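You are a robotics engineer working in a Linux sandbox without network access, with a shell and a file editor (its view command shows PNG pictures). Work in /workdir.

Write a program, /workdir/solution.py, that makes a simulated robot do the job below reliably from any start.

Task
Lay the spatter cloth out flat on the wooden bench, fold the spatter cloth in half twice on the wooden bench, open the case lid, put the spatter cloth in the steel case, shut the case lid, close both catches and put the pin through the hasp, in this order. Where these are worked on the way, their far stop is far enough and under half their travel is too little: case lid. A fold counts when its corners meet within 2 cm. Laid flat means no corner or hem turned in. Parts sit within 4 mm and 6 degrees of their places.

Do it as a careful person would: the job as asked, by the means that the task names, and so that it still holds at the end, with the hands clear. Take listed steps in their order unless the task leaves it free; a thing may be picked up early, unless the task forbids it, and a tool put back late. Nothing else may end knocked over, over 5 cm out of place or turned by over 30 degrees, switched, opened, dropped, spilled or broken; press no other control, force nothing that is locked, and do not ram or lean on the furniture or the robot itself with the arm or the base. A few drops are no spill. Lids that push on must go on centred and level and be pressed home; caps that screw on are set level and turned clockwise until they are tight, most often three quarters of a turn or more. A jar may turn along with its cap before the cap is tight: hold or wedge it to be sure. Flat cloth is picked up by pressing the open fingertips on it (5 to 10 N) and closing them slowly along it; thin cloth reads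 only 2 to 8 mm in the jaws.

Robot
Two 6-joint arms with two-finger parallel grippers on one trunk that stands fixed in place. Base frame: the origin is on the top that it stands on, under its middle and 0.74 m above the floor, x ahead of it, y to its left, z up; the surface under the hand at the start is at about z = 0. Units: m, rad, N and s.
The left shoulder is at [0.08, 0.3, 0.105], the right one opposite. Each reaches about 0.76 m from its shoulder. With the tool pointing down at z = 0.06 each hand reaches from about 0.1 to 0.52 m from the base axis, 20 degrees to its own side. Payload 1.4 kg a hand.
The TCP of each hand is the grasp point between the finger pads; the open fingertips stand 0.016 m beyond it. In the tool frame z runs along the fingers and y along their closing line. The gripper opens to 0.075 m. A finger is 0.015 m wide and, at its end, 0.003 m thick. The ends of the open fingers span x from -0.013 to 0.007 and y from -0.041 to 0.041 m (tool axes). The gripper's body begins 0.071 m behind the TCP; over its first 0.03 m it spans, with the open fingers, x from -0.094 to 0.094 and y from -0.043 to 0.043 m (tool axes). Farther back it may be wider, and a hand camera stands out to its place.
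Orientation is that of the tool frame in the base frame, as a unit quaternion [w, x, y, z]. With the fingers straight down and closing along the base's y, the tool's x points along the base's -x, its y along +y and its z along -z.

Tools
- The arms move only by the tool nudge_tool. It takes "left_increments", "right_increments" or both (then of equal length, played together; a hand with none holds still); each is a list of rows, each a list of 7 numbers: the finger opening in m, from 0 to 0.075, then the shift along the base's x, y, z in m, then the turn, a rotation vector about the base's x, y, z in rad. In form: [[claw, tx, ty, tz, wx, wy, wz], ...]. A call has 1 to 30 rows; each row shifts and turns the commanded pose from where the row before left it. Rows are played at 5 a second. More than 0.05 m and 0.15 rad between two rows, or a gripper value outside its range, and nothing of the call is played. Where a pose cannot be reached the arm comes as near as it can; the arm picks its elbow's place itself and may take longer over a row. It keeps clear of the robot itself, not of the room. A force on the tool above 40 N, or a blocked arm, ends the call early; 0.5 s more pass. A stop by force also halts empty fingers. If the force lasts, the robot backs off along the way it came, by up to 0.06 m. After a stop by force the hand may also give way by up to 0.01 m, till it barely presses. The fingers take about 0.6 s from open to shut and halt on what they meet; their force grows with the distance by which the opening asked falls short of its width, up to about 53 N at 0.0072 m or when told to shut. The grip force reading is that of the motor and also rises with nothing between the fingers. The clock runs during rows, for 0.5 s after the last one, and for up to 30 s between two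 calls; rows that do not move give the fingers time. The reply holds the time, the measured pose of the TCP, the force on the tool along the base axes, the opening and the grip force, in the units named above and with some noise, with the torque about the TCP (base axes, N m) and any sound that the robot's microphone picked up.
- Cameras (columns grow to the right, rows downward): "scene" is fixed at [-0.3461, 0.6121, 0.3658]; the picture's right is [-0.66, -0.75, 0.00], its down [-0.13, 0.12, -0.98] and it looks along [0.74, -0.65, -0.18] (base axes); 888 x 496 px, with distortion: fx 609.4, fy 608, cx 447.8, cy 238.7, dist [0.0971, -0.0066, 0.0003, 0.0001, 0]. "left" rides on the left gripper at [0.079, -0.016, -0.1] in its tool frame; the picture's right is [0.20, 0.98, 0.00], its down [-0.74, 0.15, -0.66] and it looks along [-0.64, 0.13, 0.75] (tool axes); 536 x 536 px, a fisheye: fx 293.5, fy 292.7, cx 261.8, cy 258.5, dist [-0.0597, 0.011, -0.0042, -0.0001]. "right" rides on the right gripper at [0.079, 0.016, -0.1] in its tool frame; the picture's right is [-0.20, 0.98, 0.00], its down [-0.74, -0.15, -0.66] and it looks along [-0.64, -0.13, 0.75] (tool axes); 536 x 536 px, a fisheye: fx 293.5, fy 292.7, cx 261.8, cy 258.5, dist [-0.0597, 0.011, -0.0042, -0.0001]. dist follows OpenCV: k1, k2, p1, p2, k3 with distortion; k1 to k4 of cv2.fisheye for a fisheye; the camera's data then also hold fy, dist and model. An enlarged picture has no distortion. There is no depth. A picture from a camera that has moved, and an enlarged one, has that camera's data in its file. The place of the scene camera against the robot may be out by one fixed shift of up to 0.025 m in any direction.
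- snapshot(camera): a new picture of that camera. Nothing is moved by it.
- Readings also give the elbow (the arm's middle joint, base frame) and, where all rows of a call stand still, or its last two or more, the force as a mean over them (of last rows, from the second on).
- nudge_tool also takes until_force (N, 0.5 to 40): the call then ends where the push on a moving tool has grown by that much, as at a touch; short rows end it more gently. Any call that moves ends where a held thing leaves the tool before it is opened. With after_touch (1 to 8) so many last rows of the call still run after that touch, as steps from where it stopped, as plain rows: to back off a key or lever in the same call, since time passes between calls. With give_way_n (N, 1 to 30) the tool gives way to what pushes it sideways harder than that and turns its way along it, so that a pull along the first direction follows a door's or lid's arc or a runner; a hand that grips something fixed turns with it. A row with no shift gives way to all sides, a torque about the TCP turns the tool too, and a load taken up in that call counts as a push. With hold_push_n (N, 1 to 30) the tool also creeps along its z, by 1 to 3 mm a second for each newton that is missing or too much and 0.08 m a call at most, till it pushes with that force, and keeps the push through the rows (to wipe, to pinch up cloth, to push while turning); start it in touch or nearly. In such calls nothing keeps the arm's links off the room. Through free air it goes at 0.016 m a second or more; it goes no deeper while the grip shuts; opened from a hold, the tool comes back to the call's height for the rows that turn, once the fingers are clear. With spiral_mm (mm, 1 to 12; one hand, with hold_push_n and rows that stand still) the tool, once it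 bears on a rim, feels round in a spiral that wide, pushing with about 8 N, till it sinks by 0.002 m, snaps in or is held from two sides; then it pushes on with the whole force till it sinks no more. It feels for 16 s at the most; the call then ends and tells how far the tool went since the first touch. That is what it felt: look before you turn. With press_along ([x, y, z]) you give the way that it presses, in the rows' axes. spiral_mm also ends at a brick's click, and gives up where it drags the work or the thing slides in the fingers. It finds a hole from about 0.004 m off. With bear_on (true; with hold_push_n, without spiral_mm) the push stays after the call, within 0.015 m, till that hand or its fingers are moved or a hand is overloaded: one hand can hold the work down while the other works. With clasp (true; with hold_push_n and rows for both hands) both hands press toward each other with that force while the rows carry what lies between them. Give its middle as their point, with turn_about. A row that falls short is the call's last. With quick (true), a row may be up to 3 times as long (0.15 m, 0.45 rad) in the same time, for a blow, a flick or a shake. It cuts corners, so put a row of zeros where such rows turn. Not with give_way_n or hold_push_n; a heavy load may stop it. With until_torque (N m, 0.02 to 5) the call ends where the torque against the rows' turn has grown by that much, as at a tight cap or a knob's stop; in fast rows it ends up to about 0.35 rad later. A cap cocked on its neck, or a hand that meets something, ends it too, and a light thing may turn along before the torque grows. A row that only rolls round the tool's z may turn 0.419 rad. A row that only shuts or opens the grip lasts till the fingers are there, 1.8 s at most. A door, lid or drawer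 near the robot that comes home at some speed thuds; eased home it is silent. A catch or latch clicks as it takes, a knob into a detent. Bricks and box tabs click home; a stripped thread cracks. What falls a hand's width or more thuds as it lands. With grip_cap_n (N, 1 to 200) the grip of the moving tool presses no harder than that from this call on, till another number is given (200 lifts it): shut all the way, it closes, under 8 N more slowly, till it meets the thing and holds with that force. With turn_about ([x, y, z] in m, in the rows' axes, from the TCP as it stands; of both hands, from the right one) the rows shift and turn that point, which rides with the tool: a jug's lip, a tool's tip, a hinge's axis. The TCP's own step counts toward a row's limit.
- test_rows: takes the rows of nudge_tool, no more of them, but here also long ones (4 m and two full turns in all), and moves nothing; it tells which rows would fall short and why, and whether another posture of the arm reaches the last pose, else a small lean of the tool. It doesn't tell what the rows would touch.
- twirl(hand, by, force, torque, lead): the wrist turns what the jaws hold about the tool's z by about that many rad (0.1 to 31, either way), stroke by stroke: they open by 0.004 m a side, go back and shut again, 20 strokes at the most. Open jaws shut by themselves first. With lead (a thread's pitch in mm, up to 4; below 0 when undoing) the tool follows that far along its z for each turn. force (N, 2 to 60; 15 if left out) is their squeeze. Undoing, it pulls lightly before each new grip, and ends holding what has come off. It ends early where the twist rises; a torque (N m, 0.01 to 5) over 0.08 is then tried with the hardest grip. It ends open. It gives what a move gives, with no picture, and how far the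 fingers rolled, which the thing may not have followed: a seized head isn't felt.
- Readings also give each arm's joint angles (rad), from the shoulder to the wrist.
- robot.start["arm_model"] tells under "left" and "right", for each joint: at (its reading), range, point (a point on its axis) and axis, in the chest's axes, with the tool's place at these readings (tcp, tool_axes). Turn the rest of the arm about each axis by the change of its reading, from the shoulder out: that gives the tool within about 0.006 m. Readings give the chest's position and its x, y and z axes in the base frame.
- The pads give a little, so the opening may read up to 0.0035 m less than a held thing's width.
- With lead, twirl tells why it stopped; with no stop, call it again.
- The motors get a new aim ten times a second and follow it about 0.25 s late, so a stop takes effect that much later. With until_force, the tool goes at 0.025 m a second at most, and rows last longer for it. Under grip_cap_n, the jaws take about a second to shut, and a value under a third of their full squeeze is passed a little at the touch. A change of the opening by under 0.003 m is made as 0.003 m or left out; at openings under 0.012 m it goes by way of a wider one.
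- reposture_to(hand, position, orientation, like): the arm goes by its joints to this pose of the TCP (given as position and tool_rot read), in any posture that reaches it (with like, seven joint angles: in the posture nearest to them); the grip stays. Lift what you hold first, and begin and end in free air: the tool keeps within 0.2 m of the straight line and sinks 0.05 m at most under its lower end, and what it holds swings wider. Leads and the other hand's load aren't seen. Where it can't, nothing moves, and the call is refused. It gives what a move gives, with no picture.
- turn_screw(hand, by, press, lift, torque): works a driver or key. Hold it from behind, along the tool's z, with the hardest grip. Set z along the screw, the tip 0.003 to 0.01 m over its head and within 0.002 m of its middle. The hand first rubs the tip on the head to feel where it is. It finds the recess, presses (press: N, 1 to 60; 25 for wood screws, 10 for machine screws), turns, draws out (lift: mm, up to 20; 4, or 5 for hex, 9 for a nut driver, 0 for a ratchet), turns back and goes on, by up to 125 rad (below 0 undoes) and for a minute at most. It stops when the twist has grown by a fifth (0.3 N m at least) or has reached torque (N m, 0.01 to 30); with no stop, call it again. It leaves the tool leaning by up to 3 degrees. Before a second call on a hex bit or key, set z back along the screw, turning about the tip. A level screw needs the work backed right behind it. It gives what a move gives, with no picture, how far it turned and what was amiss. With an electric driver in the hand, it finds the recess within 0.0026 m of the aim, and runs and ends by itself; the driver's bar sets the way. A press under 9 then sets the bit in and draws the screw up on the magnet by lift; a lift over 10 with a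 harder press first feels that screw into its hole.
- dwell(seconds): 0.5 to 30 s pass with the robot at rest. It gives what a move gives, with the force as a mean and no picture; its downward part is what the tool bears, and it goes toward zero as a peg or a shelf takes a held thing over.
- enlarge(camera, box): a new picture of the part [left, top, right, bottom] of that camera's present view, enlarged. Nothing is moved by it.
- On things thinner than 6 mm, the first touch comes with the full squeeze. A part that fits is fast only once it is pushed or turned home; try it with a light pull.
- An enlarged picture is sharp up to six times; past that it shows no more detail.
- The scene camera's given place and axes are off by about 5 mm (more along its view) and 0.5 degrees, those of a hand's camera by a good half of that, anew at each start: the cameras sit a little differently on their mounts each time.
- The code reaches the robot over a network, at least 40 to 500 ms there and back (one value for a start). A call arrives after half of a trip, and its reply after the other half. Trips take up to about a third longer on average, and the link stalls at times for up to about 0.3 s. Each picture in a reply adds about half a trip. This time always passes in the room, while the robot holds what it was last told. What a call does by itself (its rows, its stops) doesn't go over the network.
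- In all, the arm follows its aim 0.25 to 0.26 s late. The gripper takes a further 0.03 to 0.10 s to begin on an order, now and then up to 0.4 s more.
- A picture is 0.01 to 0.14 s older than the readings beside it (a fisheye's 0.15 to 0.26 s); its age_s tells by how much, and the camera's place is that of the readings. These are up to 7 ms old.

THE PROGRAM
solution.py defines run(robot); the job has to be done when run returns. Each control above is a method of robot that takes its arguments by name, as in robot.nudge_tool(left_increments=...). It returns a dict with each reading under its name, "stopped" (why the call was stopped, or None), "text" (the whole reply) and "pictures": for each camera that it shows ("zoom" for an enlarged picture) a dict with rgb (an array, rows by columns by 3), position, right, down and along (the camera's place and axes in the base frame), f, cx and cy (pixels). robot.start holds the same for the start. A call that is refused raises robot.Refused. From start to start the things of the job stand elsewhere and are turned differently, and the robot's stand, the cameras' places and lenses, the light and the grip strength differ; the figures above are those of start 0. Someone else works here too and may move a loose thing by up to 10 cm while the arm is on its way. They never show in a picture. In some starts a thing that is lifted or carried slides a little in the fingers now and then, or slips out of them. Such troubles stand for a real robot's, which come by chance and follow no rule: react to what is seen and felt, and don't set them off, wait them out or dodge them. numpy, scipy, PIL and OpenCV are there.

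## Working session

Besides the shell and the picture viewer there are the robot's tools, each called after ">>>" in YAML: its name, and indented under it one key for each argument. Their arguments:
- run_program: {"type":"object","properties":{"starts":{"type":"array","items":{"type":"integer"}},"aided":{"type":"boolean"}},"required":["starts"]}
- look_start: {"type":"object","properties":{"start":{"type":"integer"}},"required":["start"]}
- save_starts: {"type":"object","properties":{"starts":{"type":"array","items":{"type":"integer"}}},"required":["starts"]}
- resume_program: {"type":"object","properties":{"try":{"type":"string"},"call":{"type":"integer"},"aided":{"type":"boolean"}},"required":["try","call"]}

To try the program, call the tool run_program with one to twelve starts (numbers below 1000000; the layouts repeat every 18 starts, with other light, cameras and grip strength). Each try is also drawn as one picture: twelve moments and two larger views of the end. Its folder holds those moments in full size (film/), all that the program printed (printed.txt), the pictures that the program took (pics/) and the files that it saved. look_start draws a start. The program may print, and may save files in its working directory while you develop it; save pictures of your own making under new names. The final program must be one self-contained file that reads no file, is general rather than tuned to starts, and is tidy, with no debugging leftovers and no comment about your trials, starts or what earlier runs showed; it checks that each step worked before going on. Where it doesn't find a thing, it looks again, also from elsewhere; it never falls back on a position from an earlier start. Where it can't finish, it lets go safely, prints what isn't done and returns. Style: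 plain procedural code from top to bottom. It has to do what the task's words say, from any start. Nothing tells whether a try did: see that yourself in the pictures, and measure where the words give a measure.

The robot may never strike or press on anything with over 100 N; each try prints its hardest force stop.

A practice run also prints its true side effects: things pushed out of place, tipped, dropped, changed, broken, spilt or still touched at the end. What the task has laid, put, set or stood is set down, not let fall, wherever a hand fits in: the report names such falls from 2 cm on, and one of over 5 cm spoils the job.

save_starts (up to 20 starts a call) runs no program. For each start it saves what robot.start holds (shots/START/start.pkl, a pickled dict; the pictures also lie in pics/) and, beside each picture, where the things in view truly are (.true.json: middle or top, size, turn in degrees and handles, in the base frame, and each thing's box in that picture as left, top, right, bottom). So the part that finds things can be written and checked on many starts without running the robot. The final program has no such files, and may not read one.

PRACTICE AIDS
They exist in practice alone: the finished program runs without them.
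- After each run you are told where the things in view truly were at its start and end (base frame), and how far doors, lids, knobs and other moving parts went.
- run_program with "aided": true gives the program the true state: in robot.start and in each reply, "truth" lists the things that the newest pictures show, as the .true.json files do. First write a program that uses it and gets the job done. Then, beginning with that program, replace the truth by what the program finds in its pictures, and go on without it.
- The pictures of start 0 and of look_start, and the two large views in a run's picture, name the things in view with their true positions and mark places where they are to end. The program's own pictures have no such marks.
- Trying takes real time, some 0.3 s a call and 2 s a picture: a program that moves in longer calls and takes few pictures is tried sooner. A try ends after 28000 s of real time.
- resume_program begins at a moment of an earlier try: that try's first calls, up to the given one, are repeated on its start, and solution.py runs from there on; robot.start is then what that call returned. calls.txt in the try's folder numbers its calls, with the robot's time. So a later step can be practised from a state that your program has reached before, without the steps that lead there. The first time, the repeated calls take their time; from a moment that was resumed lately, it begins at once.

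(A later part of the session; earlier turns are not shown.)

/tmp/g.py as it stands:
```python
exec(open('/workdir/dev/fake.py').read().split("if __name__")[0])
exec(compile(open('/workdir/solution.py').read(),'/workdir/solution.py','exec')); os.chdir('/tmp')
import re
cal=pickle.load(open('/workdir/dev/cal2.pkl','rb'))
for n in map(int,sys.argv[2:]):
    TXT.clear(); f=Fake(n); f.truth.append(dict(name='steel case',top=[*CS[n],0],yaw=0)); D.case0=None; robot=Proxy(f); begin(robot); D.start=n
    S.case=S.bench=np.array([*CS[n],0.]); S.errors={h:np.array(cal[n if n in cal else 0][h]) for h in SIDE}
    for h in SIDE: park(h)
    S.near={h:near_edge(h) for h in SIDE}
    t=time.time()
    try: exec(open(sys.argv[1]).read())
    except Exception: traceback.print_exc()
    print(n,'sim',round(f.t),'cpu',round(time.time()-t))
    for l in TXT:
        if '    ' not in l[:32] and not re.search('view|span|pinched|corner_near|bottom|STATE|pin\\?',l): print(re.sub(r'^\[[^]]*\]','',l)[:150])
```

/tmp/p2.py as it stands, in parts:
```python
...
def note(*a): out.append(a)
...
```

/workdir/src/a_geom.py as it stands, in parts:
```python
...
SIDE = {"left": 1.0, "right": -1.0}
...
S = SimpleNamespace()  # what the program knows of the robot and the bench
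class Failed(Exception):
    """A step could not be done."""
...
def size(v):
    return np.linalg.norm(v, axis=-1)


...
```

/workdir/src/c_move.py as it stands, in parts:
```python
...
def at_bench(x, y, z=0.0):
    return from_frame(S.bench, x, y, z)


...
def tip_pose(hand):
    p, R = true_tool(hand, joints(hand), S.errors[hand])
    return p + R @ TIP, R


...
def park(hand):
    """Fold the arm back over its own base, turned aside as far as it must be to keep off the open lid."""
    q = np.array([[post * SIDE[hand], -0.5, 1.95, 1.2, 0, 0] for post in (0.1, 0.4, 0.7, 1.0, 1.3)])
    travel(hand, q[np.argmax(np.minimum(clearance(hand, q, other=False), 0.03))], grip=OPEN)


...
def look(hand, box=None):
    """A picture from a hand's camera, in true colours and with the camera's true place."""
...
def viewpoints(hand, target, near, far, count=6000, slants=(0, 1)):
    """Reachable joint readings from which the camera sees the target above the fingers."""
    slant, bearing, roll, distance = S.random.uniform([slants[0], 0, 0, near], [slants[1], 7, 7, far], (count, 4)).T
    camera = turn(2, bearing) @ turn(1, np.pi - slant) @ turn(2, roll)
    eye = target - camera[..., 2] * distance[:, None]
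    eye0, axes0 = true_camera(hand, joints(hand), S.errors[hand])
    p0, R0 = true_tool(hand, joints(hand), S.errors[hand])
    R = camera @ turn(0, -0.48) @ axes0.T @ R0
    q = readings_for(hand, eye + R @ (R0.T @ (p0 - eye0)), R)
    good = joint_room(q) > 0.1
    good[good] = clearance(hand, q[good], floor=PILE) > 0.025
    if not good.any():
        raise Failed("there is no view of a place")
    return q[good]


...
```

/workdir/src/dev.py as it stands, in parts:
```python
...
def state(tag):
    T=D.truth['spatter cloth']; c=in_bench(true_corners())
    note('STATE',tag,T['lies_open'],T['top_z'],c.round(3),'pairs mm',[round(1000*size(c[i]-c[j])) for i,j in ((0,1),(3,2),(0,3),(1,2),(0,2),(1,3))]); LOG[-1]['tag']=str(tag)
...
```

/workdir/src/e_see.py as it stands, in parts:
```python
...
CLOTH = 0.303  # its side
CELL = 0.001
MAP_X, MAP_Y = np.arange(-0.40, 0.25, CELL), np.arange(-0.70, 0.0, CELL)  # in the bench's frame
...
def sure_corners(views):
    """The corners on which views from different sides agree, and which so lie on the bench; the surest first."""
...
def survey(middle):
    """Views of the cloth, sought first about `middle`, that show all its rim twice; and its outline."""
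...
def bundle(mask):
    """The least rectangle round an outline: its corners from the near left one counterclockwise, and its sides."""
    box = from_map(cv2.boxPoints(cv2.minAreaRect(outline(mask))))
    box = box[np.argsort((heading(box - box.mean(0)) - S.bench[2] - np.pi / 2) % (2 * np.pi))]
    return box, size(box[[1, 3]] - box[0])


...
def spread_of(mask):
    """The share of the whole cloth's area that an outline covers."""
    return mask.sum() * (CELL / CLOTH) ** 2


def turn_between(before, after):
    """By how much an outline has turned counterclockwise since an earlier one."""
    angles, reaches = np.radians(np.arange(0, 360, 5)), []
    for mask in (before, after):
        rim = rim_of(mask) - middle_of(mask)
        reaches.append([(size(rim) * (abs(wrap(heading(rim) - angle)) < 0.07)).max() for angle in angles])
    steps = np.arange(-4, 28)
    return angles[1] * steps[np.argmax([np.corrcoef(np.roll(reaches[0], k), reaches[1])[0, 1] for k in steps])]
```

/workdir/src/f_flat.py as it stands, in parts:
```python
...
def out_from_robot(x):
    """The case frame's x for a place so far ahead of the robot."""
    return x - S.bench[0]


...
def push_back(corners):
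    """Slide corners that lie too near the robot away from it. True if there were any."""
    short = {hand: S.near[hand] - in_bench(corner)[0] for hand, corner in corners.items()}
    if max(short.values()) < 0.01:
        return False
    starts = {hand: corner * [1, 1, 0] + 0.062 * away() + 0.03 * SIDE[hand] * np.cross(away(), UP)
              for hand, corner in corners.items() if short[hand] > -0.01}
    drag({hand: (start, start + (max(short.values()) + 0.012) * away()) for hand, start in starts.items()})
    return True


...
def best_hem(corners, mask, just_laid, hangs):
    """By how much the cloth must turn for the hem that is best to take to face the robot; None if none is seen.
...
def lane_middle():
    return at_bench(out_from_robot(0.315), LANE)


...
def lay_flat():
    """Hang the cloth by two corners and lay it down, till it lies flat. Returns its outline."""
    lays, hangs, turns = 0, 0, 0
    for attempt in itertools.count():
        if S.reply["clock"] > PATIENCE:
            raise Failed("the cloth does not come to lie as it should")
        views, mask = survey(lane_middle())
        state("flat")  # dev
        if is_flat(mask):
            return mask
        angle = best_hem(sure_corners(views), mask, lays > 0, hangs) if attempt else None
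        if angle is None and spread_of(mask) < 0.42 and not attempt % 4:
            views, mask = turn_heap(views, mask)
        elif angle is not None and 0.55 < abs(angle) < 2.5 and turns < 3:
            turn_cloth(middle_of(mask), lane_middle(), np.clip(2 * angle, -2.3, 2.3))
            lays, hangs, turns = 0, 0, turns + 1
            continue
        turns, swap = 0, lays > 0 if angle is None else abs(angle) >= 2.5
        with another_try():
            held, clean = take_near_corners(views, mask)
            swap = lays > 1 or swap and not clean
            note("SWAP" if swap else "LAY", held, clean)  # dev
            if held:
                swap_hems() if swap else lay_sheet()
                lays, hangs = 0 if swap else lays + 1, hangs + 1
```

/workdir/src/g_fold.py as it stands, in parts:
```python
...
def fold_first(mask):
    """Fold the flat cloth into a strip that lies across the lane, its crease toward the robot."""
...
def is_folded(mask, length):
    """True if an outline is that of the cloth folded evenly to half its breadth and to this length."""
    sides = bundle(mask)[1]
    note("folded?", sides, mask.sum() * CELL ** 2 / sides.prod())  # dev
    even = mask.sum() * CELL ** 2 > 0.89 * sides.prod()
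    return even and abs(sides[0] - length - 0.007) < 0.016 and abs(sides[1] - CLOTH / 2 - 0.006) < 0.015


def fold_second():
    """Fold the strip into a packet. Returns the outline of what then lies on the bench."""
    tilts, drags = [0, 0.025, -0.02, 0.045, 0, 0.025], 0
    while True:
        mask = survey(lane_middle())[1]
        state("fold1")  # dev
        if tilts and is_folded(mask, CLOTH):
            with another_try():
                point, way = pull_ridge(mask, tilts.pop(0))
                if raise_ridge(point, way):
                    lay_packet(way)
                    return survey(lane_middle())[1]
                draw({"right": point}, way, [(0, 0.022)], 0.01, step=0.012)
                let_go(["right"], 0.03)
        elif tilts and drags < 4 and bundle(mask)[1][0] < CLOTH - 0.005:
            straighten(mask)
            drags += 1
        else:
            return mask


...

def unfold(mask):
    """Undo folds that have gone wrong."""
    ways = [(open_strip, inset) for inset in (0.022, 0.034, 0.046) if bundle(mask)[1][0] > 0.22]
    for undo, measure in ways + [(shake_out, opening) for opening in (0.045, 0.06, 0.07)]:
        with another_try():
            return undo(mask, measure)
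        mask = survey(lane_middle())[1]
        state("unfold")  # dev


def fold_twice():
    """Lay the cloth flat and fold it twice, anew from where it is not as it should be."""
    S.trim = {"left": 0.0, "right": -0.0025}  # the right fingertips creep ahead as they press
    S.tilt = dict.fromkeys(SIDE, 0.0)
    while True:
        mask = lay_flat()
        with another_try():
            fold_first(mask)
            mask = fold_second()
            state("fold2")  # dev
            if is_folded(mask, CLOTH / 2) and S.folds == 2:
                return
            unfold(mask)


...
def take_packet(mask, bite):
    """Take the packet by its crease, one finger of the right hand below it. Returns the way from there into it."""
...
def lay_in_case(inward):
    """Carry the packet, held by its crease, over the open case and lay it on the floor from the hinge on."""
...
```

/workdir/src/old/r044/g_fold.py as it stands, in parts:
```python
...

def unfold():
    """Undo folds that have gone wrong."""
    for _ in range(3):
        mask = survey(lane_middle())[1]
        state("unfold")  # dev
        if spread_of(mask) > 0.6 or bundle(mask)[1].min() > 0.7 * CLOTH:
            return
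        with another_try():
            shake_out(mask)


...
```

```bash
cd /workdir/src; python3 - <<'EOF'
def sub(f,a,b):
    s=open(f).read(); assert s.count(a)==1,(f,a,s.count(a)); open(f,'w').write(s.replace(a,b))
g='g_fold.py'
sub(g,'Fold the strip into a packet. Returns the outline of what then lies on the bench.','Fold the strip into a packet, anew while its ridge comes up unevenly. True if an even packet then lies there.')
sub(g,'''                    return survey(lane_middle())[1]
''','''                    mask = survey(lane_middle())[1]
                    state("fold2")  # dev
                    return is_folded(mask, CLOTH / 2)
''')
sub(g,'''        else:
            return mask
''','''        else:
            return False
''')
sub(g,'''            mask = fold_second()
            state("fold2")  # dev
            if is_folded(mask, CLOTH / 2) and S.folds == 2:
                return
            unfold(mask)
''','''            if fold_second():
                return
            unfold()
''')
sub(g,'''def unfold(mask):
    """Undo folds that have gone wrong."""
''','''def unfold():
    """Undo folds that have gone wrong."""
    mask = survey(lane_middle())[1]
''')
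sub(g,'''    note("folded?", sides, mask.sum() * CELL ** 2 / sides.prod())  # dev
    even = mask.sum() * CELL ** 2 > 0.89 * sides.prod()
    return even and abs(''','''    note("folded?", sides, fill_of(mask))  # dev
    return fill_of(mask) > 0.89 and abs(''')
sub('e_see.py','''def turn_between''','''def fill_of(mask):
    """The share of the least rectangle round it that an outline covers."""
    return mask.sum() * CELL ** 2 / bundle(mask)[1].prod()


def turn_between''')
sub('f_flat.py','''        angle = best_hem(sure_corners(views), mask, lays > 0, hangs) if attempt else None
''','''        turned_in = lays > 0 and spread_of(mask) < 0.9 and fill_of(mask) > 0.93
        angle = best_hem(sure_corners(views), mask, lays > 0, hangs) if attempt and not turned_in else None
''')
sub('f_flat.py','swap = lays > 1 or swap and not clean','swap = lays > 1 or turned_in or swap and not clean')
sub('c_move.py','''    if not good.any():
        raise Failed("there is no view of a place")
    return q[good]
''','''    if good.any():
        return q[good]
    if target[0] > 0.3:
        raise Failed("there is no view of a place")
    return viewpoints(hand, target + [0.05, 0, 0], near, far, count, slants)
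''')
EOF
cat h_case.py; grep -n "viewpoints" *.py | grep -v "^x"
```

```text
# ---------------------------------------------------------------- the lid and the catches

HINGE, HANDLE = np.array([0, 0.115, 0.05]), np.array([0, -0.065, 0.081])  # in the case's frame, when shut
LID_STOP = np.radians(102)
CATCH_PIVOT, CATCH_TAB = np.array([0, -0.118, 0.015]), np.array([0, -0.135, 0.0625])
CATCH_OPEN, CATCH_X = np.radians(50), (-0.07, 0.07)


def swung(points, pivot, angle):
    """Where points of the case lie in the room when turned by angles about an axis along the hinge."""
    return at_case(*np.moveaxis((turn(0, angle) @ (points - pivot)[..., None])[..., 0] + pivot, -1, 0))


def best_path(hand, options, grip, **room):
    """Of several (cost, fingertip places, tool axes), the one that leaves the arm the most room."""
    costs = []
    for cost, tips, R in options:
        q = joints_at(hand, np.r_[tips, tips - 0.045 * R[:, :, 2]], np.r_[R, R])
        costs.append(cost + np.nan_to_num(strain(hand, q, grip, **room) + 0.03 * (q[:, 4:] ** 2).sum(1), nan=1e6).max())
    note("best_path", hand, min(costs), options[np.argmin(costs)][2][0][:, 2], options[np.argmin(costs)][2][0][:, 0])  # dev
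    if min(costs) > 6:
        raise Failed("a place is out of reach")
    return options[np.argmin(costs)][1:]


def swing_lid(first, last):
    """Take the lid's handle with the left hand and swing it from one angle to another. True if the hand kept it."""
    angles, options = np.linspace(first, last, 30), []
    for x, lean, share in itertools.product((0, 0.02), np.arange(-0.4, 1.01, 0.1), (0.7, 0.6, 0.5)):
        R = turn(2, S.case[2]) @ turn(0, -share * angles) @ hand_axes(0, lean)
        options.append((5 * x + lean ** 2 + (0.7 - share) ** 2, swung(HANDLE + [x, 0, 0], HINGE, -angles) + 0.011 * R[:, :, 2], R))
    tips, R = best_path("left", options, 0.012, case=False)
    travel("left", joints_at("left", tips[0] - 0.045 * R[0, :, 2], R[0]), grip=0.032)
    look("left")  # dev
    go("left", tips[0] - 0.018 * R[0, :, 2], R[0], step=0.02)
    settle({"left": tips[0] - 0.018 * R[0, :, 2]}, 0.002)
    shift(["left"], 0.018 * R[0, :, 2], 0.01)
    settle({"left": tips[0]}, 0.003)
    fingers(["left"], [0] * 6, grip_cap_n=15)
    look("left")  # dev
    path = joints_at("left", tips, R)
    kept = 0.004 < width("left") < 0.02 and not follow({"left": path[:26]}, 0.015) and not follow({"left": path[25:]}, 0.005)
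    kept = kept and 0.004 < width("left") < 0.02
    note("lid", kept, tip_pose("left")[0] - tips[-1], D.truth["case lid"]["now"])  # dev
    scene()  # dev
    fingers(["left"], [0.02, 0.03, 0.03], grip_cap_n=200)
    shift(["left"], -0.045 * R[-1, :, 2], 0.02)
    return kept


def open_lid():
    for _ in range(3):
        if not locate_case("right"):
            break
        park("right")
        swing_lid(0, LID_STOP + 0.02)
        if lid_is_up():
            S.lid_open = True
            return
    raise Failed("the lid is not open")


def lid_is_up():
    """True if the green of the lid stands high behind the hinge."""
    S.lid_open, was_open = True, S.lid_open
    park("left")
    x, y = np.meshgrid(np.linspace(-0.08, 0.08, 5), np.linspace(-0.1, -0.03, 4))
    spots = swung(np.stack([x, y, 0 * x + 0.05], -1), HINGE, -LID_STOP)
    view = look_over("right", spots, distance=0.45, from_side=True)
    S.lid_open = was_open
    green = sample(view, greenness(view["rgb"]), spots)
    note("lid up?", np.mean(green > 0.1), D.truth["case lid"]["now"])  # dev
    return np.mean(green > 0.1) > 0.6


def shut_lid():
    for _ in range(3):
        park("right")
        swing_lid(LID_STOP, -0.03)
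        if not lid_is_up():
            S.lid_open = False
            if locate_case("right"):
                return
            break
    raise Failed("the lid is not shut")


def clicked():
    return "click" in S.reply["text"]


def push_catch(x):
    """Lift a catch's tab along its arc on the slanting side of the right hand's shut fingers. True if it clicks home."""
    angles, options, inward = np.linspace(CATCH_OPEN + 0.2, 0.1, 20), [], level(S.case[2] + np.pi / 2)
    tabs = swung(CATCH_TAB + [x, 0, 0], CATCH_PIVOT, angles)
    for slant, roll, bearing in itertools.product((0.7, 0.8, 0.9), np.arange(4) * np.pi / 2, (-0.2, 0, 0.2)):
        R = turn(2, heading(inward) + bearing) @ turn(1, -slant) @ turn(2, roll) @ DOWN
        face = unit(np.cross(R[:, 2], -level(S.case[2])))
        thick = np.interp(face @ R[:, 0], [-1, 0, 1], [0.016, 0.006, 0.008])
        options.append(((slant - 0.8) ** 2 + bearing ** 2, tabs + 0.011 * R[:, 2] - thick * face, np.array([R] * len(tabs))))
    tips, R = best_path("right", options, 0, case=False)
    ready = tips[0] - 0.04 * inward + 0.015 * UP
    travel("right", joints_at("right", ready + 0.04 * UP, R[0]), grip=0, floor=0.02)
    go("right", ready, R[0], step=0.02)
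    go("right", tips[0], R[0], step=0.015)
    settle({"right": tips[0]}, 0.002)
    stopped = follow({"right": joints_at("right", tips, R)}, 0.006)
    for _ in range(8):
        if clicked() or stopped or -(S.reply["right_force"] @ inward) > 15:
            break
        stopped = shift(["right"], 0.004 * inward)
    home = clicked()
    shift(["right"], -0.05 * R[0, :, 2] - 0.02 * inward)
    scene(); note("catch", home, [(k, t["now"]) for k, t in D.truth.items() if "catch" in k])  # dev
    return home or clicked()


def close_catches():
    for x in CATCH_X:
        if not (push_catch(x) or locate_case("right") and push_catch(x)):
            raise Failed("a catch did not click")
c_move.py:241:def viewpoints(hand, target, near, far, count=6000, slants=(0, 1)):
c_move.py:256:    return viewpoints(hand, target + [0.05, 0, 0], near, far, count, slants)
c_move.py:278:    q = viewpoints(hand, spots.mean(0), 0.6 * distance, 1.5 * distance, 8000, (1.2, 1.7) if from_side else (0, 1))
c_move.py:327:            q = viewpoints(hand, at_case(0, 0, CASE_TOP), 0.2, 0.45, 12000)
i_pin.py:203:    q = viewpoints("left", hole, 0.18, 0.36, 16000, (0.7, 1.3))
```

```bash
cd /workdir/src; cat i_pin.py
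```

```text
# ---------------------------------------------------------------- the pin

HASP = (0, -0.1265, 0.054)  # the top of its hole
PIN_RADIUS, PIN_REACH = 0.0075, 0.041  # of the head; from the head's middle to the point
PIN_SLANT = 0.55
PIN_HOVER = 0.102  # the fingertips' height when the pin's point hangs just clear of the hasp


def yellowness(view):
    red, yellow = tints(view)
    return np.where(red < 0.35, yellow, 0)


def pins_in(view):
    """The pins that a view shows lying on the bench: the middle of the head, the way to the point, and a score."""
    found, (red, yellow) = [], tints(view)
    for part in blobs(yellowness(view) > 0.55, 12)[:8]:
        rim = on_plane(view, outline(part), PIN_RADIUS)
        head = on_plane(view, np.argwhere(part).mean(0)[::-1], PIN_RADIUS)
        if not 0.007 < size(rim - head).max() < 0.019:
            continue
        ways = level(np.radians(np.arange(0, 360, 1.0)))
        shank = head + ways[:, None] * np.arange(0.015, 0.038, 0.001)[:, None]
        aside = np.cross(UP, ways)[:, None]
        steel = [np.mean([sample(view, -yellow - red, shank + d * aside).mean(1) for d in ds], 0)
                 for ds in ((-0.0015, 0, 0.0015), (-0.0065,), (0.0065,))]
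        score = steel[0] - np.maximum(steel[1], steel[2]).clip(0)
        best = np.argmax(score)
        near = (ways @ ways[best] > 0.96) * np.maximum(score - score[best] / 2, 0)
        note("pin?", in_bench(head), score[best], np.degrees(heading(ways[best])), size(rim - head).max())  # dev
        if score[best] > 0.12:
            found.append(SimpleNamespace(head=head, way=unit(near @ ways), score=score[best]))
    return sorted(found, key=lambda pin: -pin.score)


def close_up(hand, point, span):
    """An enlarged picture of so wide a part of the room about a point."""
    view = dict(S.robot.start["pictures"][hand])
    view["eye"], view["axes"] = true_camera(hand, joints(hand), S.errors[hand])
    half = max(span / 2 / size(point - view["eye"]) * view["f"], 45)
    middle = np.clip(project(view, point), half, np.array(view["rgb"].shape[1::-1]) - 1 - half)
    return look(hand, [*(middle - half), *(middle + half)])


def find_pin():
    """Look for the pin where it was last, then all over the free bench."""
    places = [(0.15, 0.13, "left"), (0.17, -0.05, "left"), (0.3, -0.15, "right"), (0.3, -0.35, "right"), (0.3, 0.25, "left")]
    if S.pin is not None:
        places.insert(0, (*S.pin[:2], "left" if in_bench(S.pin)[1] > -0.16 else "right"))
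    for x, y, hand in 2 * places:
        with another_try():
            park(OTHER[hand])
            for pin in pins_in(look_over(hand, square([x, y, 0], 0.2), distance=0.3)):
                if in_bench(pin.head)[1] < FIXTURE_Y:
                    pin = pin_seen(hand, pin) or pin
                    S.pin = pin.head
                    return pin
    raise Failed("the pin was not found")


def pin_seen(hand, pin):
    """The pin as an enlarged picture shows it, or None if it is no longer about there."""
    pins = [p for p in pins_in(close_up(hand, pin.head + 0.015 * pin.way, 0.14)) if size(p.head - pin.head) < 0.02]
    t = D.truth["locking pin"]; note("pin", *((pins[0].head + 0.016 * pins[0].way - in_truth(t["centre"]), np.degrees(heading(pins[0].way)), t["yaw"]) if pins else ()))  # dev
    return pins[0] if pins else None


def grip_cost(hand, tips, R):
    """The cost of standing at these places with these tool axes, and of coming down on them."""
    cost = 0
    for rise in (0, 0.05):
        q = joints_at(hand, tips + rise * UP, R)
        cost = cost + strain(hand, q, 0.03, 0.01, other=False) + 0.02 * np.nan_to_num((q[..., 4:] ** 2).sum(-1))
    return cost


def head_grip(head, way):
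    """The right hand's place and axes for a slanting grip in which the pin can be stood upright."""
    return head * [1, 1, 0] + 0.005 * way + 0.005 * UP, hand_axes(heading(-way), -PIN_SLANT)


def shank_grip(head, way, along=0.027, skew=0.0, lean=0.0):
    """A hand's place and axes for a grip across the pin, so far `along` it from its head."""
    R = hand_axes(heading(way) + skew, lean)
    return (head + along * way + 0.005 * R[..., 0]) * [1, 1, 0] + 0.01 * abs(lean) * UP, R


def take_pin(hand, pin, grip):
    """Close a hand on the pin, at the place that `grip` gives for it, and lift it. True if it is then held."""
    tip, R = grip(pin.head, pin.way)
    park(OTHER[hand])
    travel(hand, joints_at(hand, tip + 0.05 * UP, R), grip=0.03, floor=0.03)
    seen = pin_seen(hand, pin)
    if seen is None or seen.way @ pin.way < 0.9:
        return False
    tip, R = grip(seen.head, seen.way)
    go(hand, tip + 0.02 * UP, R, step=0.02)
    settle({hand: tip + 0.018 * UP}, 0.001)
    shift([hand], -0.016 * UP, 0.008)
    settle({hand: tip + 0.001 * UP}, 0.0015)
    fingers([hand], [0.024, 0.018, 0.012, 0.006, 0, 0, 0])
    S.held[hand] = tip_pose(hand)[1]
    look(hand)  # dev
    shift([hand], 0.05 * UP, 0.015)
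    return holds_pin(hand)


def holds_pin(hand):
    return S.grip[hand] == 0 and 0.002 < width(hand) < 0.02


def set_down(hand, tip, R):
    """Lay the held pin on the bench."""
    travel(hand, joints_at(hand, tip + 0.05 * UP, R), floor=0.025)
    go(hand, tip + 0.014 * UP, R, step=0.015)
    settle({hand: tip + 0.012 * UP}, 0.002)
    shift([hand], -0.01 * UP, 0.006)
    settle({hand: tip + 0.001 * UP}, 0.002)
    fingers([hand], [0.012, 0.018, 0.024, 0.03])
    shift([hand], 0.07 * UP, 0.02)


def move_pin(pin, heads, ways, costs):
    """Take the pin from above and lay it as it costs least, of these places and ways."""
    grips = list(itertools.product((0.027, 0.036, 0), (0, np.pi, -0.5, 0.5, np.pi - 0.5, np.pi + 0.5), np.arange(-0.6, 0.61, 0.2)))
    options = []
    for hand in SIDE:
        firsts = [grip_cost(hand, *shank_grip(pin.head, pin.way, *g)) + 0.8 + 30 * abs(g[0] - 0.027) + 3 * np.sin(g[1]) ** 2 + g[2] ** 2 for g in grips]
        for k in np.argsort(firsts)[:6]:
            along, skew, lean = grips[k]
            tips, R = shank_grip(heads, ways, along, np.pi * round(skew / np.pi), lean)
            totals = firsts[k] + grip_cost(hand, tips, R) + costs
            best = np.argmin(totals)
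            options.append((totals[best], hand, grips[k], tips[best], R[best], heads[best]))
    cost, hand, grip, tip, R, head = min(options, key=lambda option: option[0])
    note("move_pin", hand, cost, grip, in_bench(pin.head), in_bench(head))  # dev
    if take_pin(hand, pin, lambda *seen: shank_grip(*seen, *grip)):
        set_down(hand, tip, R)
        S.pin = head


def pin_places(xs, ys):
    """Places in the bench's frame, each with the pin turned all round."""
    x, y, yaw = (a.ravel() for a in np.meshgrid(xs, ys, np.radians(np.arange(0, 360, 15))))
    return at_bench(x, y, PIN_RADIUS), level(yaw)


def clear_lane():
    """If the pin lies where the cloth is to be spread, lay it beside the case."""
    for _ in range(4):
        pin = find_pin()
        if in_bench([pin.head, pin.head + PIN_REACH * pin.way])[:, 1].min() > LANE + CLOTH / 2 + 0.018:
            return
        heads, ways = pin_places([max(-0.19, out_from_robot(0.14))], [-0.08, -0.04, 0])
        with another_try():
            move_pin(pin, heads, ways, np.maximum(ways @ away(), 0))


def bring_pin(pin):
    """Lay the pin where the right hand can take it by its head, or at least by its shank."""
    heads, ways = pin_places(out_from_robot(np.array([0.17, 0.22, 0.27, 0.32])), [-0.3, -0.26, -0.22, -0.17])
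    by_head = sum(grip_cost("right", *head_grip(heads, ways @ turn(2, off))) for off in (-0.25, 0, 0.25))
    by_shank = 3 + grip_cost("right", *shank_grip(heads, ways))
    move_pin(pin, heads, ways, np.minimum(by_head, by_shank))


def hole_in(view, aside):
    """Where a view shows the hasp's hole, dark within its ring; None if it does not."""
    steps, ahead = np.arange(-0.03, 0.03, 0.0002), np.cross(UP, aside)
    points = at_case(*HASP) + steps[:, None, None] * ahead + steps[70:-70, None] * aside
    shade = np.log(sample(view, view["rgb"].min(-1), points) + 20)
    x, y = np.mgrid[-36:37, -36:37] * 0.0002
    ring = abs(np.hypot(x, y) - 0.0058) < 0.001
    parts = [np.hypot(x, y) < 0.0038] + [ring & (side > 0.004) for side in (x, -x, y, -y)]
    hole, *round_it = (cv2.filter2D(shade, -1, part.astype(np.float32) / part.sum()) for part in parts)
    score = (np.min(round_it, 0) + np.mean(round_it, 0)) / 2 - hole
    note("hole", score.max(), np.unravel_index(np.argmax(score), score.shape))  # dev
    return points[np.unravel_index(np.argmax(score), score.shape)] if score.max() > 0.15 else None


def shank_in(view, aside, tip, within):
    """Where along `aside` the line of the hanging pin's shank meets the hasp's top, and its slope.

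    The line passes `within` so much of the fingertips at `tip`."""
    heights, steps, fits = np.arange(0.016, 0.036, 0.0004), np.arange(-0.019, 0.019, 0.0001), []
    colours, hole = np.log(view["rgb"].astype(np.float32) + 20), at_case(*HASP)
    across, up, _ = np.linalg.solve(np.c_[aside, UP, view["eye"] - tip], view["eye"] - hole)
    for slope in np.arange(-0.35, 0.351, 0.01):
        band = sample(view, colours, hole + heights[:, None, None] * (UP + slope * aside) + steps[:, None] * aside)
        edges = np.sqrt(size(band[:, 6:] - band[:, :-6])).mean(0)
        pairs = np.minimum(edges[60:], edges[:-60]) + 0.3 * (edges[60:] + edges[:-60])
        pairs *= abs(steps[33:-33] + slope * up - across) < within
        fits.append((pairs.max() - 0.1 * slope ** 2, steps[33 + np.argmax(pairs)], slope))
    note("shank", *max(fits), "off tip", max(fits)[1] + max(fits)[2] * up - across)  # dev
    return max(fits)[1:]


def watch_hasp():
    """Bring the left camera to where it sees the hasp across the right camera's line of sight."""
    hole = at_case(*HASP)
    q = viewpoints("left", hole, 0.18, 0.36, 16000, (0.7, 1.3))
    clear, ways = shows("left", q, hole + np.array([[0, 0, 0], [0, 0, 0.015]]))
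    sight = to_frame(S.case, hole - np.linspace(0, 1, 30)[:, None] * ways[:, :1])
    handle = box_distance(sight, [-0.052, -0.072, 0], [0.052, -0.058, 0.088]).min(1)
    other = unit((hole - true_camera("right", joints("right"), S.errors["right"])[0]) * [1, 1, 0])
    across = abs(np.cross(unit(ways[:, 0] * [1, 1, 0]), other)[:, 2])
    worth = clear.all(1) * np.clip(handle / 0.02, 0, 1) * across / (0.3 + size(ways[:, 0]))
    note("watch", worth.max(), across[np.argmax(worth)], ways[np.argmax(worth), 0])  # dev
    travel("left", q[np.argmax(worth)])


def aim_pin():
    """Set the hanging pin upright over the hole, as both cameras show them. Returns the hole as the left one sees it."""
    for _ in range(6):
        sights = []
        for hand, within in (("right", 0.002), ("left", 0.014)):
            view = close_up(hand, at_case(*HASP) + 0.016 * UP, 0.075)
            aside = unit(np.cross(at_case(*HASP) - view["eye"], UP))
            hole, (offset, slope) = hole_in(view, aside), shank_in(view, aside, tip_pose("right")[0], within)
            if hole is None or not holds_pin("right"):
                return None
            sights.append([*aside, (hole - at_case(*HASP)) @ aside - offset, slope])
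        miss, lean = np.linalg.lstsq(np.array(sights)[:, :3], np.array(sights)[:, 3:], rcond=None)[0].T
        note("aim", miss, lean, "truth", in_truth(D.truth["locking pin"]["centre"]) - in_truth(np.array(D.truth["steel case"]["centre"]) * [1, 1, 0] + turn(2, np.radians(D.truth["steel case"]["yaw"])) @ HASP), D.truth["locking pin"].get("tilt"))  # dev
        if size(miss) < 0.001 and size(lean) < 0.07:
            return hole
        tip, R = tip_pose("right")
        if size(tip[:2] + miss[:2] - hole[:2]) > 0.035:
            break
        if size(lean) > 0.05:
            miss -= 0.05 * lean
            go("right", tip + miss, spin(np.cross(lean, UP)) @ R, step=0.005)
        settle({"right": (tip + miss) * [1, 1, 0] + PIN_HOVER * UP}, 0.0005)
    return None


def lower_pin():
    """Lower the aimed pin. True if it went through the hasp; if it met something, it is raised again."""
    above = tip_pose("right")[0] * [1, 1, 0] + PIN_HOVER * UP
    for depth in (0.004, 0.009, 0.015, 0.025, 0.036):
        aim = above - depth * UP
        settle({"right": aim}, 0.0008 + 0.04 * depth)
        if tip_pose("right")[0][2] > aim[2] + 0.004:
            note("blocked at", depth, tip_pose("right")[0] - aim)  # dev
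            shift(["right"], 0.015 * UP + depth * UP, 0.01)
            settle({"right": above})
            return False
    return True


def stand_pin():
    """Carry the pin, held by its head, to hang upright over the hasp."""
    way = unit(S.held["right"].T @ np.cross(S.held["right"][:, 1], UP))
    way *= np.sign(way[0])
    R = turn(2, np.radians(np.arange(0, 360, 10))) @ spin(unit(np.cross(way, -UP)) * np.arccos(-way[2]))
    tips = at_case(*HASP[:2]) + 0.003 * R[:, :, 2] * [1, 1, 0] + (PIN_HOVER - 0.036) * UP
    q = joints_at("right", tips, R)
    centres, radii = body("right", q, 0.03)
    close = radii + 0.008 - box_distance(to_frame(S.case, centres), [-0.112, -0.14, 0], [0.112, 0.12, 0.065])
    cost = sum(strain("right", joints_at("right", tips + z * UP, R), 0.03, 0.01, case=False, other=False) for z in (0, 0.07))
    cost += np.nan_to_num(2000 * (np.maximum(close[:, 6:], 0) ** 2).sum(1) + 0.05 * (q[:, 4:] ** 2).sum(1), nan=1e6)
    tip, R = tips[np.argmin(cost)] + 0.036 * UP, R[np.argmin(cost)]
    note("insert", cost.min(), R[:, 2], R[:, 0])  # dev
    travel("right", joints_at("right", tip + 0.035 * UP, R), floor=0.025)
    go("right", tip + 0.006 * UP, R, step=0.012)
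    settle({"right": tip})


def sits_on(hole):
    """True if the left camera shows the pin's head right on this hole."""
    head = hole + 0.009 * UP
    view = close_up("left", head, 0.09)
    note("sits", [size(np.cross(rays(view, np.argwhere(part).mean(0)[::-1]), head - view["eye"])) for part in blobs(yellowness(view) > 0.55, 200)[:3]], in_truth(D.truth["locking pin"]["centre"]) - at_case(*HASP), D.truth["locking pin"].get("tilt"))  # dev
    return any(size(np.cross(rays(view, np.argwhere(part).mean(0)[::-1]), head - view["eye"])) < 0.006
               for part in blobs(yellowness(view) > 0.55, 200)[:3])


def insert_pin(pin):
    """Take the pin by its head and put it through the hasp. True if it is seen to sit there."""
    locate_case("right")
    if not take_pin("right", pin, head_grip):
        return False
    stand_pin()
    for _ in range(5):
        if not holds_pin("right"):
            return False
        if size(tip_pose("right")[0][:2] - at_case(*HASP)[:2]) > 0.02:
            break
        watch_hasp()
        hole = aim_pin()
        if hole is not None and lower_pin():
            fingers(["right"], [0.018, 0.03, 0.03])
            shift(["right"], 0.02 * UP - 0.06 * tip_pose("right")[1][:, 2], 0.02)
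            return sits_on(hole)
    park("left")
    shift(["right"], 0.03 * UP)
    set_down("right", *head_grip(pin.head, pin.way))
    return False


def pin_the_hasp():
    for _ in range(12):
        pin = find_pin()
        with another_try():
            if grip_cost("right", *head_grip(pin.head, pin.way)) > 1:
                bring_pin(pin)
            elif insert_pin(pin):
                return
    raise Failed("the pin is not through the hasp")
```

```bash
cd /workdir; cat > src/x25.py <<'EOF'


def spread4():
    c = true_corners(); return size(c[:, None] - c).max()
_is_folded, _unfold, _job = is_folded, unfold, main
def is_folded(mask, length):
    own = _is_folded(mask, length); c = true_corners(); d = np.sort(size(c[:, None] - c), 1)
    note('JUDGE', 'strip' if length > .2 else 'packet', own, 1000 * (d[:, 1].max() if length > .2 else spread4()))
    return own
def unfold():
    note('UNFOLD'); _unfold()
def main(robot):
    global LIMIT
    LIMIT = 1130
    _job(robot); note('END')
EOF
cat > /tmp/s11.py <<'EOF'
def holds(h): return True
_w=width
WID=[.004]
def width(h): return max(_w(h),WID[0])
def fakemask(x0,x1,y0,y1):
    m=np.zeros((len(MAP_X),len(MAP_Y)),np.uint8); m[np.ix_((MAP_X>x0)&(MAP_X<x1),(MAP_Y>y0)&(MAP_Y<y1))]=1; return m
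_h=hems_about; _e=on_edge
def hems_about(v,w,i,o,at): _h(v,w,i,o,at); return (.152,.152) if at==.03 else (.08,.084) if at==.06 else ((.1,.1) if tip_pose("left")[0][2]>.04 else (.131,.131)) if at<0 else (.12,.12)
def on_edge(v,e,i):
    try: _e(v,e,i)
    except Failed: pass
    return e
def true_corners(): return np.array([at_bench(out_from_robot(.37),-.25)]*4)
look('right'); S.trim=dict.fromkeys(SIDE,0.); S.tilt=dict(left=.03,right=-.06)
x0=min(out_from_robot(.445),.105)-.21
MASKS=[fakemask(x0,x0+.155,-.44,-.24),fakemask(x0,x0+.155,-.485,-.175),fakemask(x0,x0+.155,-.485,-.175),fakemask(out_from_robot(.22),out_from_robot(.38),-.425,-.265),fakemask(x0,x0+.155,-.485,-.175)]
def survey(m): park('left'); park('right'); return [],MASKS.pop(0)
_rr=raise_ridge; OK=[False,True]
def raise_ridge(p,w): _rr(p,w); return OK.pop(0)
def stretch(m): return .26
for name,job in dict(f1=lambda:fold_first(fakemask(x0-.06,x0+.243,-.483,-.18)),f2=lambda:print(fold_second()),
   op=lambda:(WID.__setitem__(0,.0023),unfold(),WID.__setitem__(0,.004)), 
   st=lambda:(setattr(S,'lid_open',True),lay_in_case(take_packet(fakemask(out_from_robot(.22),out_from_robot(.38),-.425,-.265),.011)))).items():
    note('JOB',name); job(); park('left'); park('right')
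EOF
python3 dev/mk.py x25; time python3 /tmp/g.py /tmp/s11.py 1 2>&1 | grep -v -E "hems|on_edge|folded" | cut -c1-130 | head -70
```

```text
True
1 sim 254 cpu 36
 JOB f1
 ridge1 0.09099 [0.0045,0.9888,-0.1494] [0.0297,-0.1494,-0.9883] [-0.0,-1.0,-0.0] [-0.06,0.0,-0.9982] {'left': 0.0, 'right': 0.0} 
 MISS1 left 0 262 0.004 True
 MISS1 right 0 262 0.004 True
 carry left room 0.2078 clear 0.02324 jump 0.04051 z [0.1,-0.2,-0.98] y [0.99,-0.04,0.11]
 carry right room 0.3219 clear 0.02455 jump 0.04002 z [-0.08,-0.01,-1.0] y [-1.0,-0.01,0.09]
 MISS1 left 0 200 0.004 True
 MISS1 right 0 200 0.004 True
 carry left room 0.1447 clear 0.02988 jump 0.05467 z [0.3,-0.29,-0.91] y [0.95,-0.01,0.32]
 carry right room 0.1437 clear 0.02988 jump 0.06605 z [0.12,-0.03,-0.99] y [-0.99,-0.03,-0.12]
 carry left room 0.1466 clear 0.0424 jump 0.0668 z [0.47,-0.32,-0.82] y [0.86,-0.04,0.51]
 carry right room 0.1437 clear 0.0424 jump 0.1056 z [0.12,-0.01,-0.99] y [-0.99,-0.01,-0.12]
 carry left room 0.1483 clear 0.04216 jump 0.02825 z [0.23,-0.24,-0.94] y [0.97,-0.03,0.24]
 carry right room 0.1479 clear 0.04216 jump 0.02821 z [-0.08,-0.01,-1.0] y [-1.0,-0.01,0.08]
 carry left room 0.1505 clear 0.01866 jump 0.1247 z [0.59,-0.18,-0.79] y [0.8,-0.02,0.6]
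 carry right room 0.1505 clear 0.01866 jump 0.09947 z [0.41,0.01,-0.91] y [-0.91,-0.01,-0.41]
 lean [0.5756,-0.1493,-0.804] [0.4519,0.0144,-0.892]
 carry left room 0.5107 clear 0.01725 jump 0.04009 z [0.51,-0.22,-0.83] y [0.85,-0.02,0.52]
 carry right room 0.1419 clear 0.01632 jump 0.06562 z [0.33,-0.0,-0.94] y [-0.94,0.01,-0.33]
 JOB f2
 JUDGE strip False 0
 drag left 0.07914 [-0.028,-0.266,0.0] [-0.028,-0.195,0.0] right 0.002556 [-0.028,-0.415,0.0] [-0.028,-0.465,0.0]
 JUDGE strip True 0
 ridge2 0.00254 [0.0,0.0,-1.0] [0.215,-0.2355,0.0]
 carry right room 0.4906 clear 0.01731 jump 0.04729 z [-0.05,-0.07,-1.0] y [-0.01,1.0,-0.07]
 closed 0.004
 carry right room 0.3502 clear 0.04311 jump 0.04943 z [-0.03,-0.01,-1.0] y [-0.01,1.0,-0.01]
 MISS2 4 164
 carry right room 0.3502 clear 0.04477 jump 0.03918 z [-0.04,-0.02,-1.0] y [-0.01,1.0,-0.02]
 carry right room 0.2539 clear 0.04445 jump 0.05841 z [-0.03,-0.01,-1.0] y [-0.01,1.0,-0.01]
 JUDGE strip True 0
 ridge2 0.002901 [0.0,-0.025,-0.9997] [0.215,-0.2355,0.0]
 carry right room 0.491 clear 0.01768 jump 0.04712 z [-0.05,-0.07,-1.0] y [-0.0,1.0,-0.07]
 closed 0.004
 carry right room 0.3498 clear 0.04311 jump 0.05023 z [-0.03,-0.01,-1.0] y [-0.01,1.0,-0.01]
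 MISS2 4 164
 carry right room 0.1304 clear 0.04619 jump 0.07471 z [0.13,0.14,-0.98] y [-0.01,0.99,0.14]
 carry right room 0.1304 clear 0.05168 jump 0.1114 z [0.03,0.18,-0.98] y [-0.0,0.98,0.18]
 carry right room 0.1468 clear 0.097 jump 0.0201 z [-0.03,-0.02,-1.0] y [-0.01,1.0,-0.02]
 carry right room 0.1579 clear 0.04145 jump 0.03375 z [-0.04,0.55,-0.83] y [0.01,0.83,0.55]
 lean [0.0038,0.5522,-0.8337]
 carry right room 0.1482 clear 0.04145 jump 0.04679 z [-0.01,0.51,-0.86] y [0.0,0.86,0.51]
 JUDGE packet True 0
 JOB op
 UNFOLD
 open_strip 0.462
 carry left room 0.141 clear 0.0158 jump 0.1434 z [0.69,-0.41,-0.6] y [0.7,0.15,0.7]
 carry right room 0.1378 clear 0.0307 jump 0.1234 z [0.57,-0.08,-0.82] y [-0.82,-0.02,-0.57]
 carry left room 0.1371 clear 0.03182 jump 0.09393 z [0.58,-0.44,-0.68] y [0.8,0.19,0.56]
 carry right room 0.1024 clear 0.0546 jump 0.4006 z [0.63,-0.11,-0.77] y [-0.67,0.43,-0.61]
 carry left room 0.1371 clear 0.02901 jump 0.06059 z [0.34,-0.26,-0.9] y [0.94,0.13,0.32]
 carry right room 0.1024 clear 0.02782 jump 0.08052 z [-0.11,-0.06,-0.99] y [-0.99,-0.01,0.11]
 carry left room 0.148 clear 0.02468 jump 0.03246 z [0.12,-0.23,-0.97] y [0.99,0.14,0.09]
 carry right room 0.1569 clear 0.02468 jump 0.04982 z [-0.13,-0.06,-0.99] y [-0.99,-0.01,0.13]
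 carry left room 0.151 clear 0.02468 jump 0.05666 z [0.27,-0.26,-0.93] y [0.96,0.12,0.25]
 carry right room 0.19 clear 0.02468 jump 0.04712 z [-0.07,-0.06,-1.0] y [-1.0,-0.02,0.07]
 JOB st
 take_packet 0.02553 0.75 [0.05,0.6808,-0.7308] 0.011
 closed 0.004
 carry right room 0.1275 clear 0.01464 jump 0.2104 z [0.38,-0.01,-0.93] y [-0.01,1.0,-0.01]
 carry right room 0.1275 clear 0.05999 jump 0.2506 z [0.1,0.42,-0.9] y [0.01,0.9,0.43]
 carry right room 0.1466 clear 0.02013 jump 0.03317 z [0.11,0.51,-0.85] y [0.01,0.86,0.51]
 carry right room 0.1449 clear 0.02013 jump 0.03487 z [0.07,0.23,-0.97] y [0.01,0.97,0.24]
 carry right room 0.1474 clear 0.01475 jump 0.09405 z [0.05,0.02,-1.0] y [-0.03,1.0,0.02]
 lean [0.0689,0.053,-0.9962]
 carry right room 0.2898 clear 0.01475 jump 0.0613 z [0.03,0.29,-0.96] y [-0.0,0.96,0.29]
real	0m37.169s
user	0m36.245s
sys	0m2.771s
```

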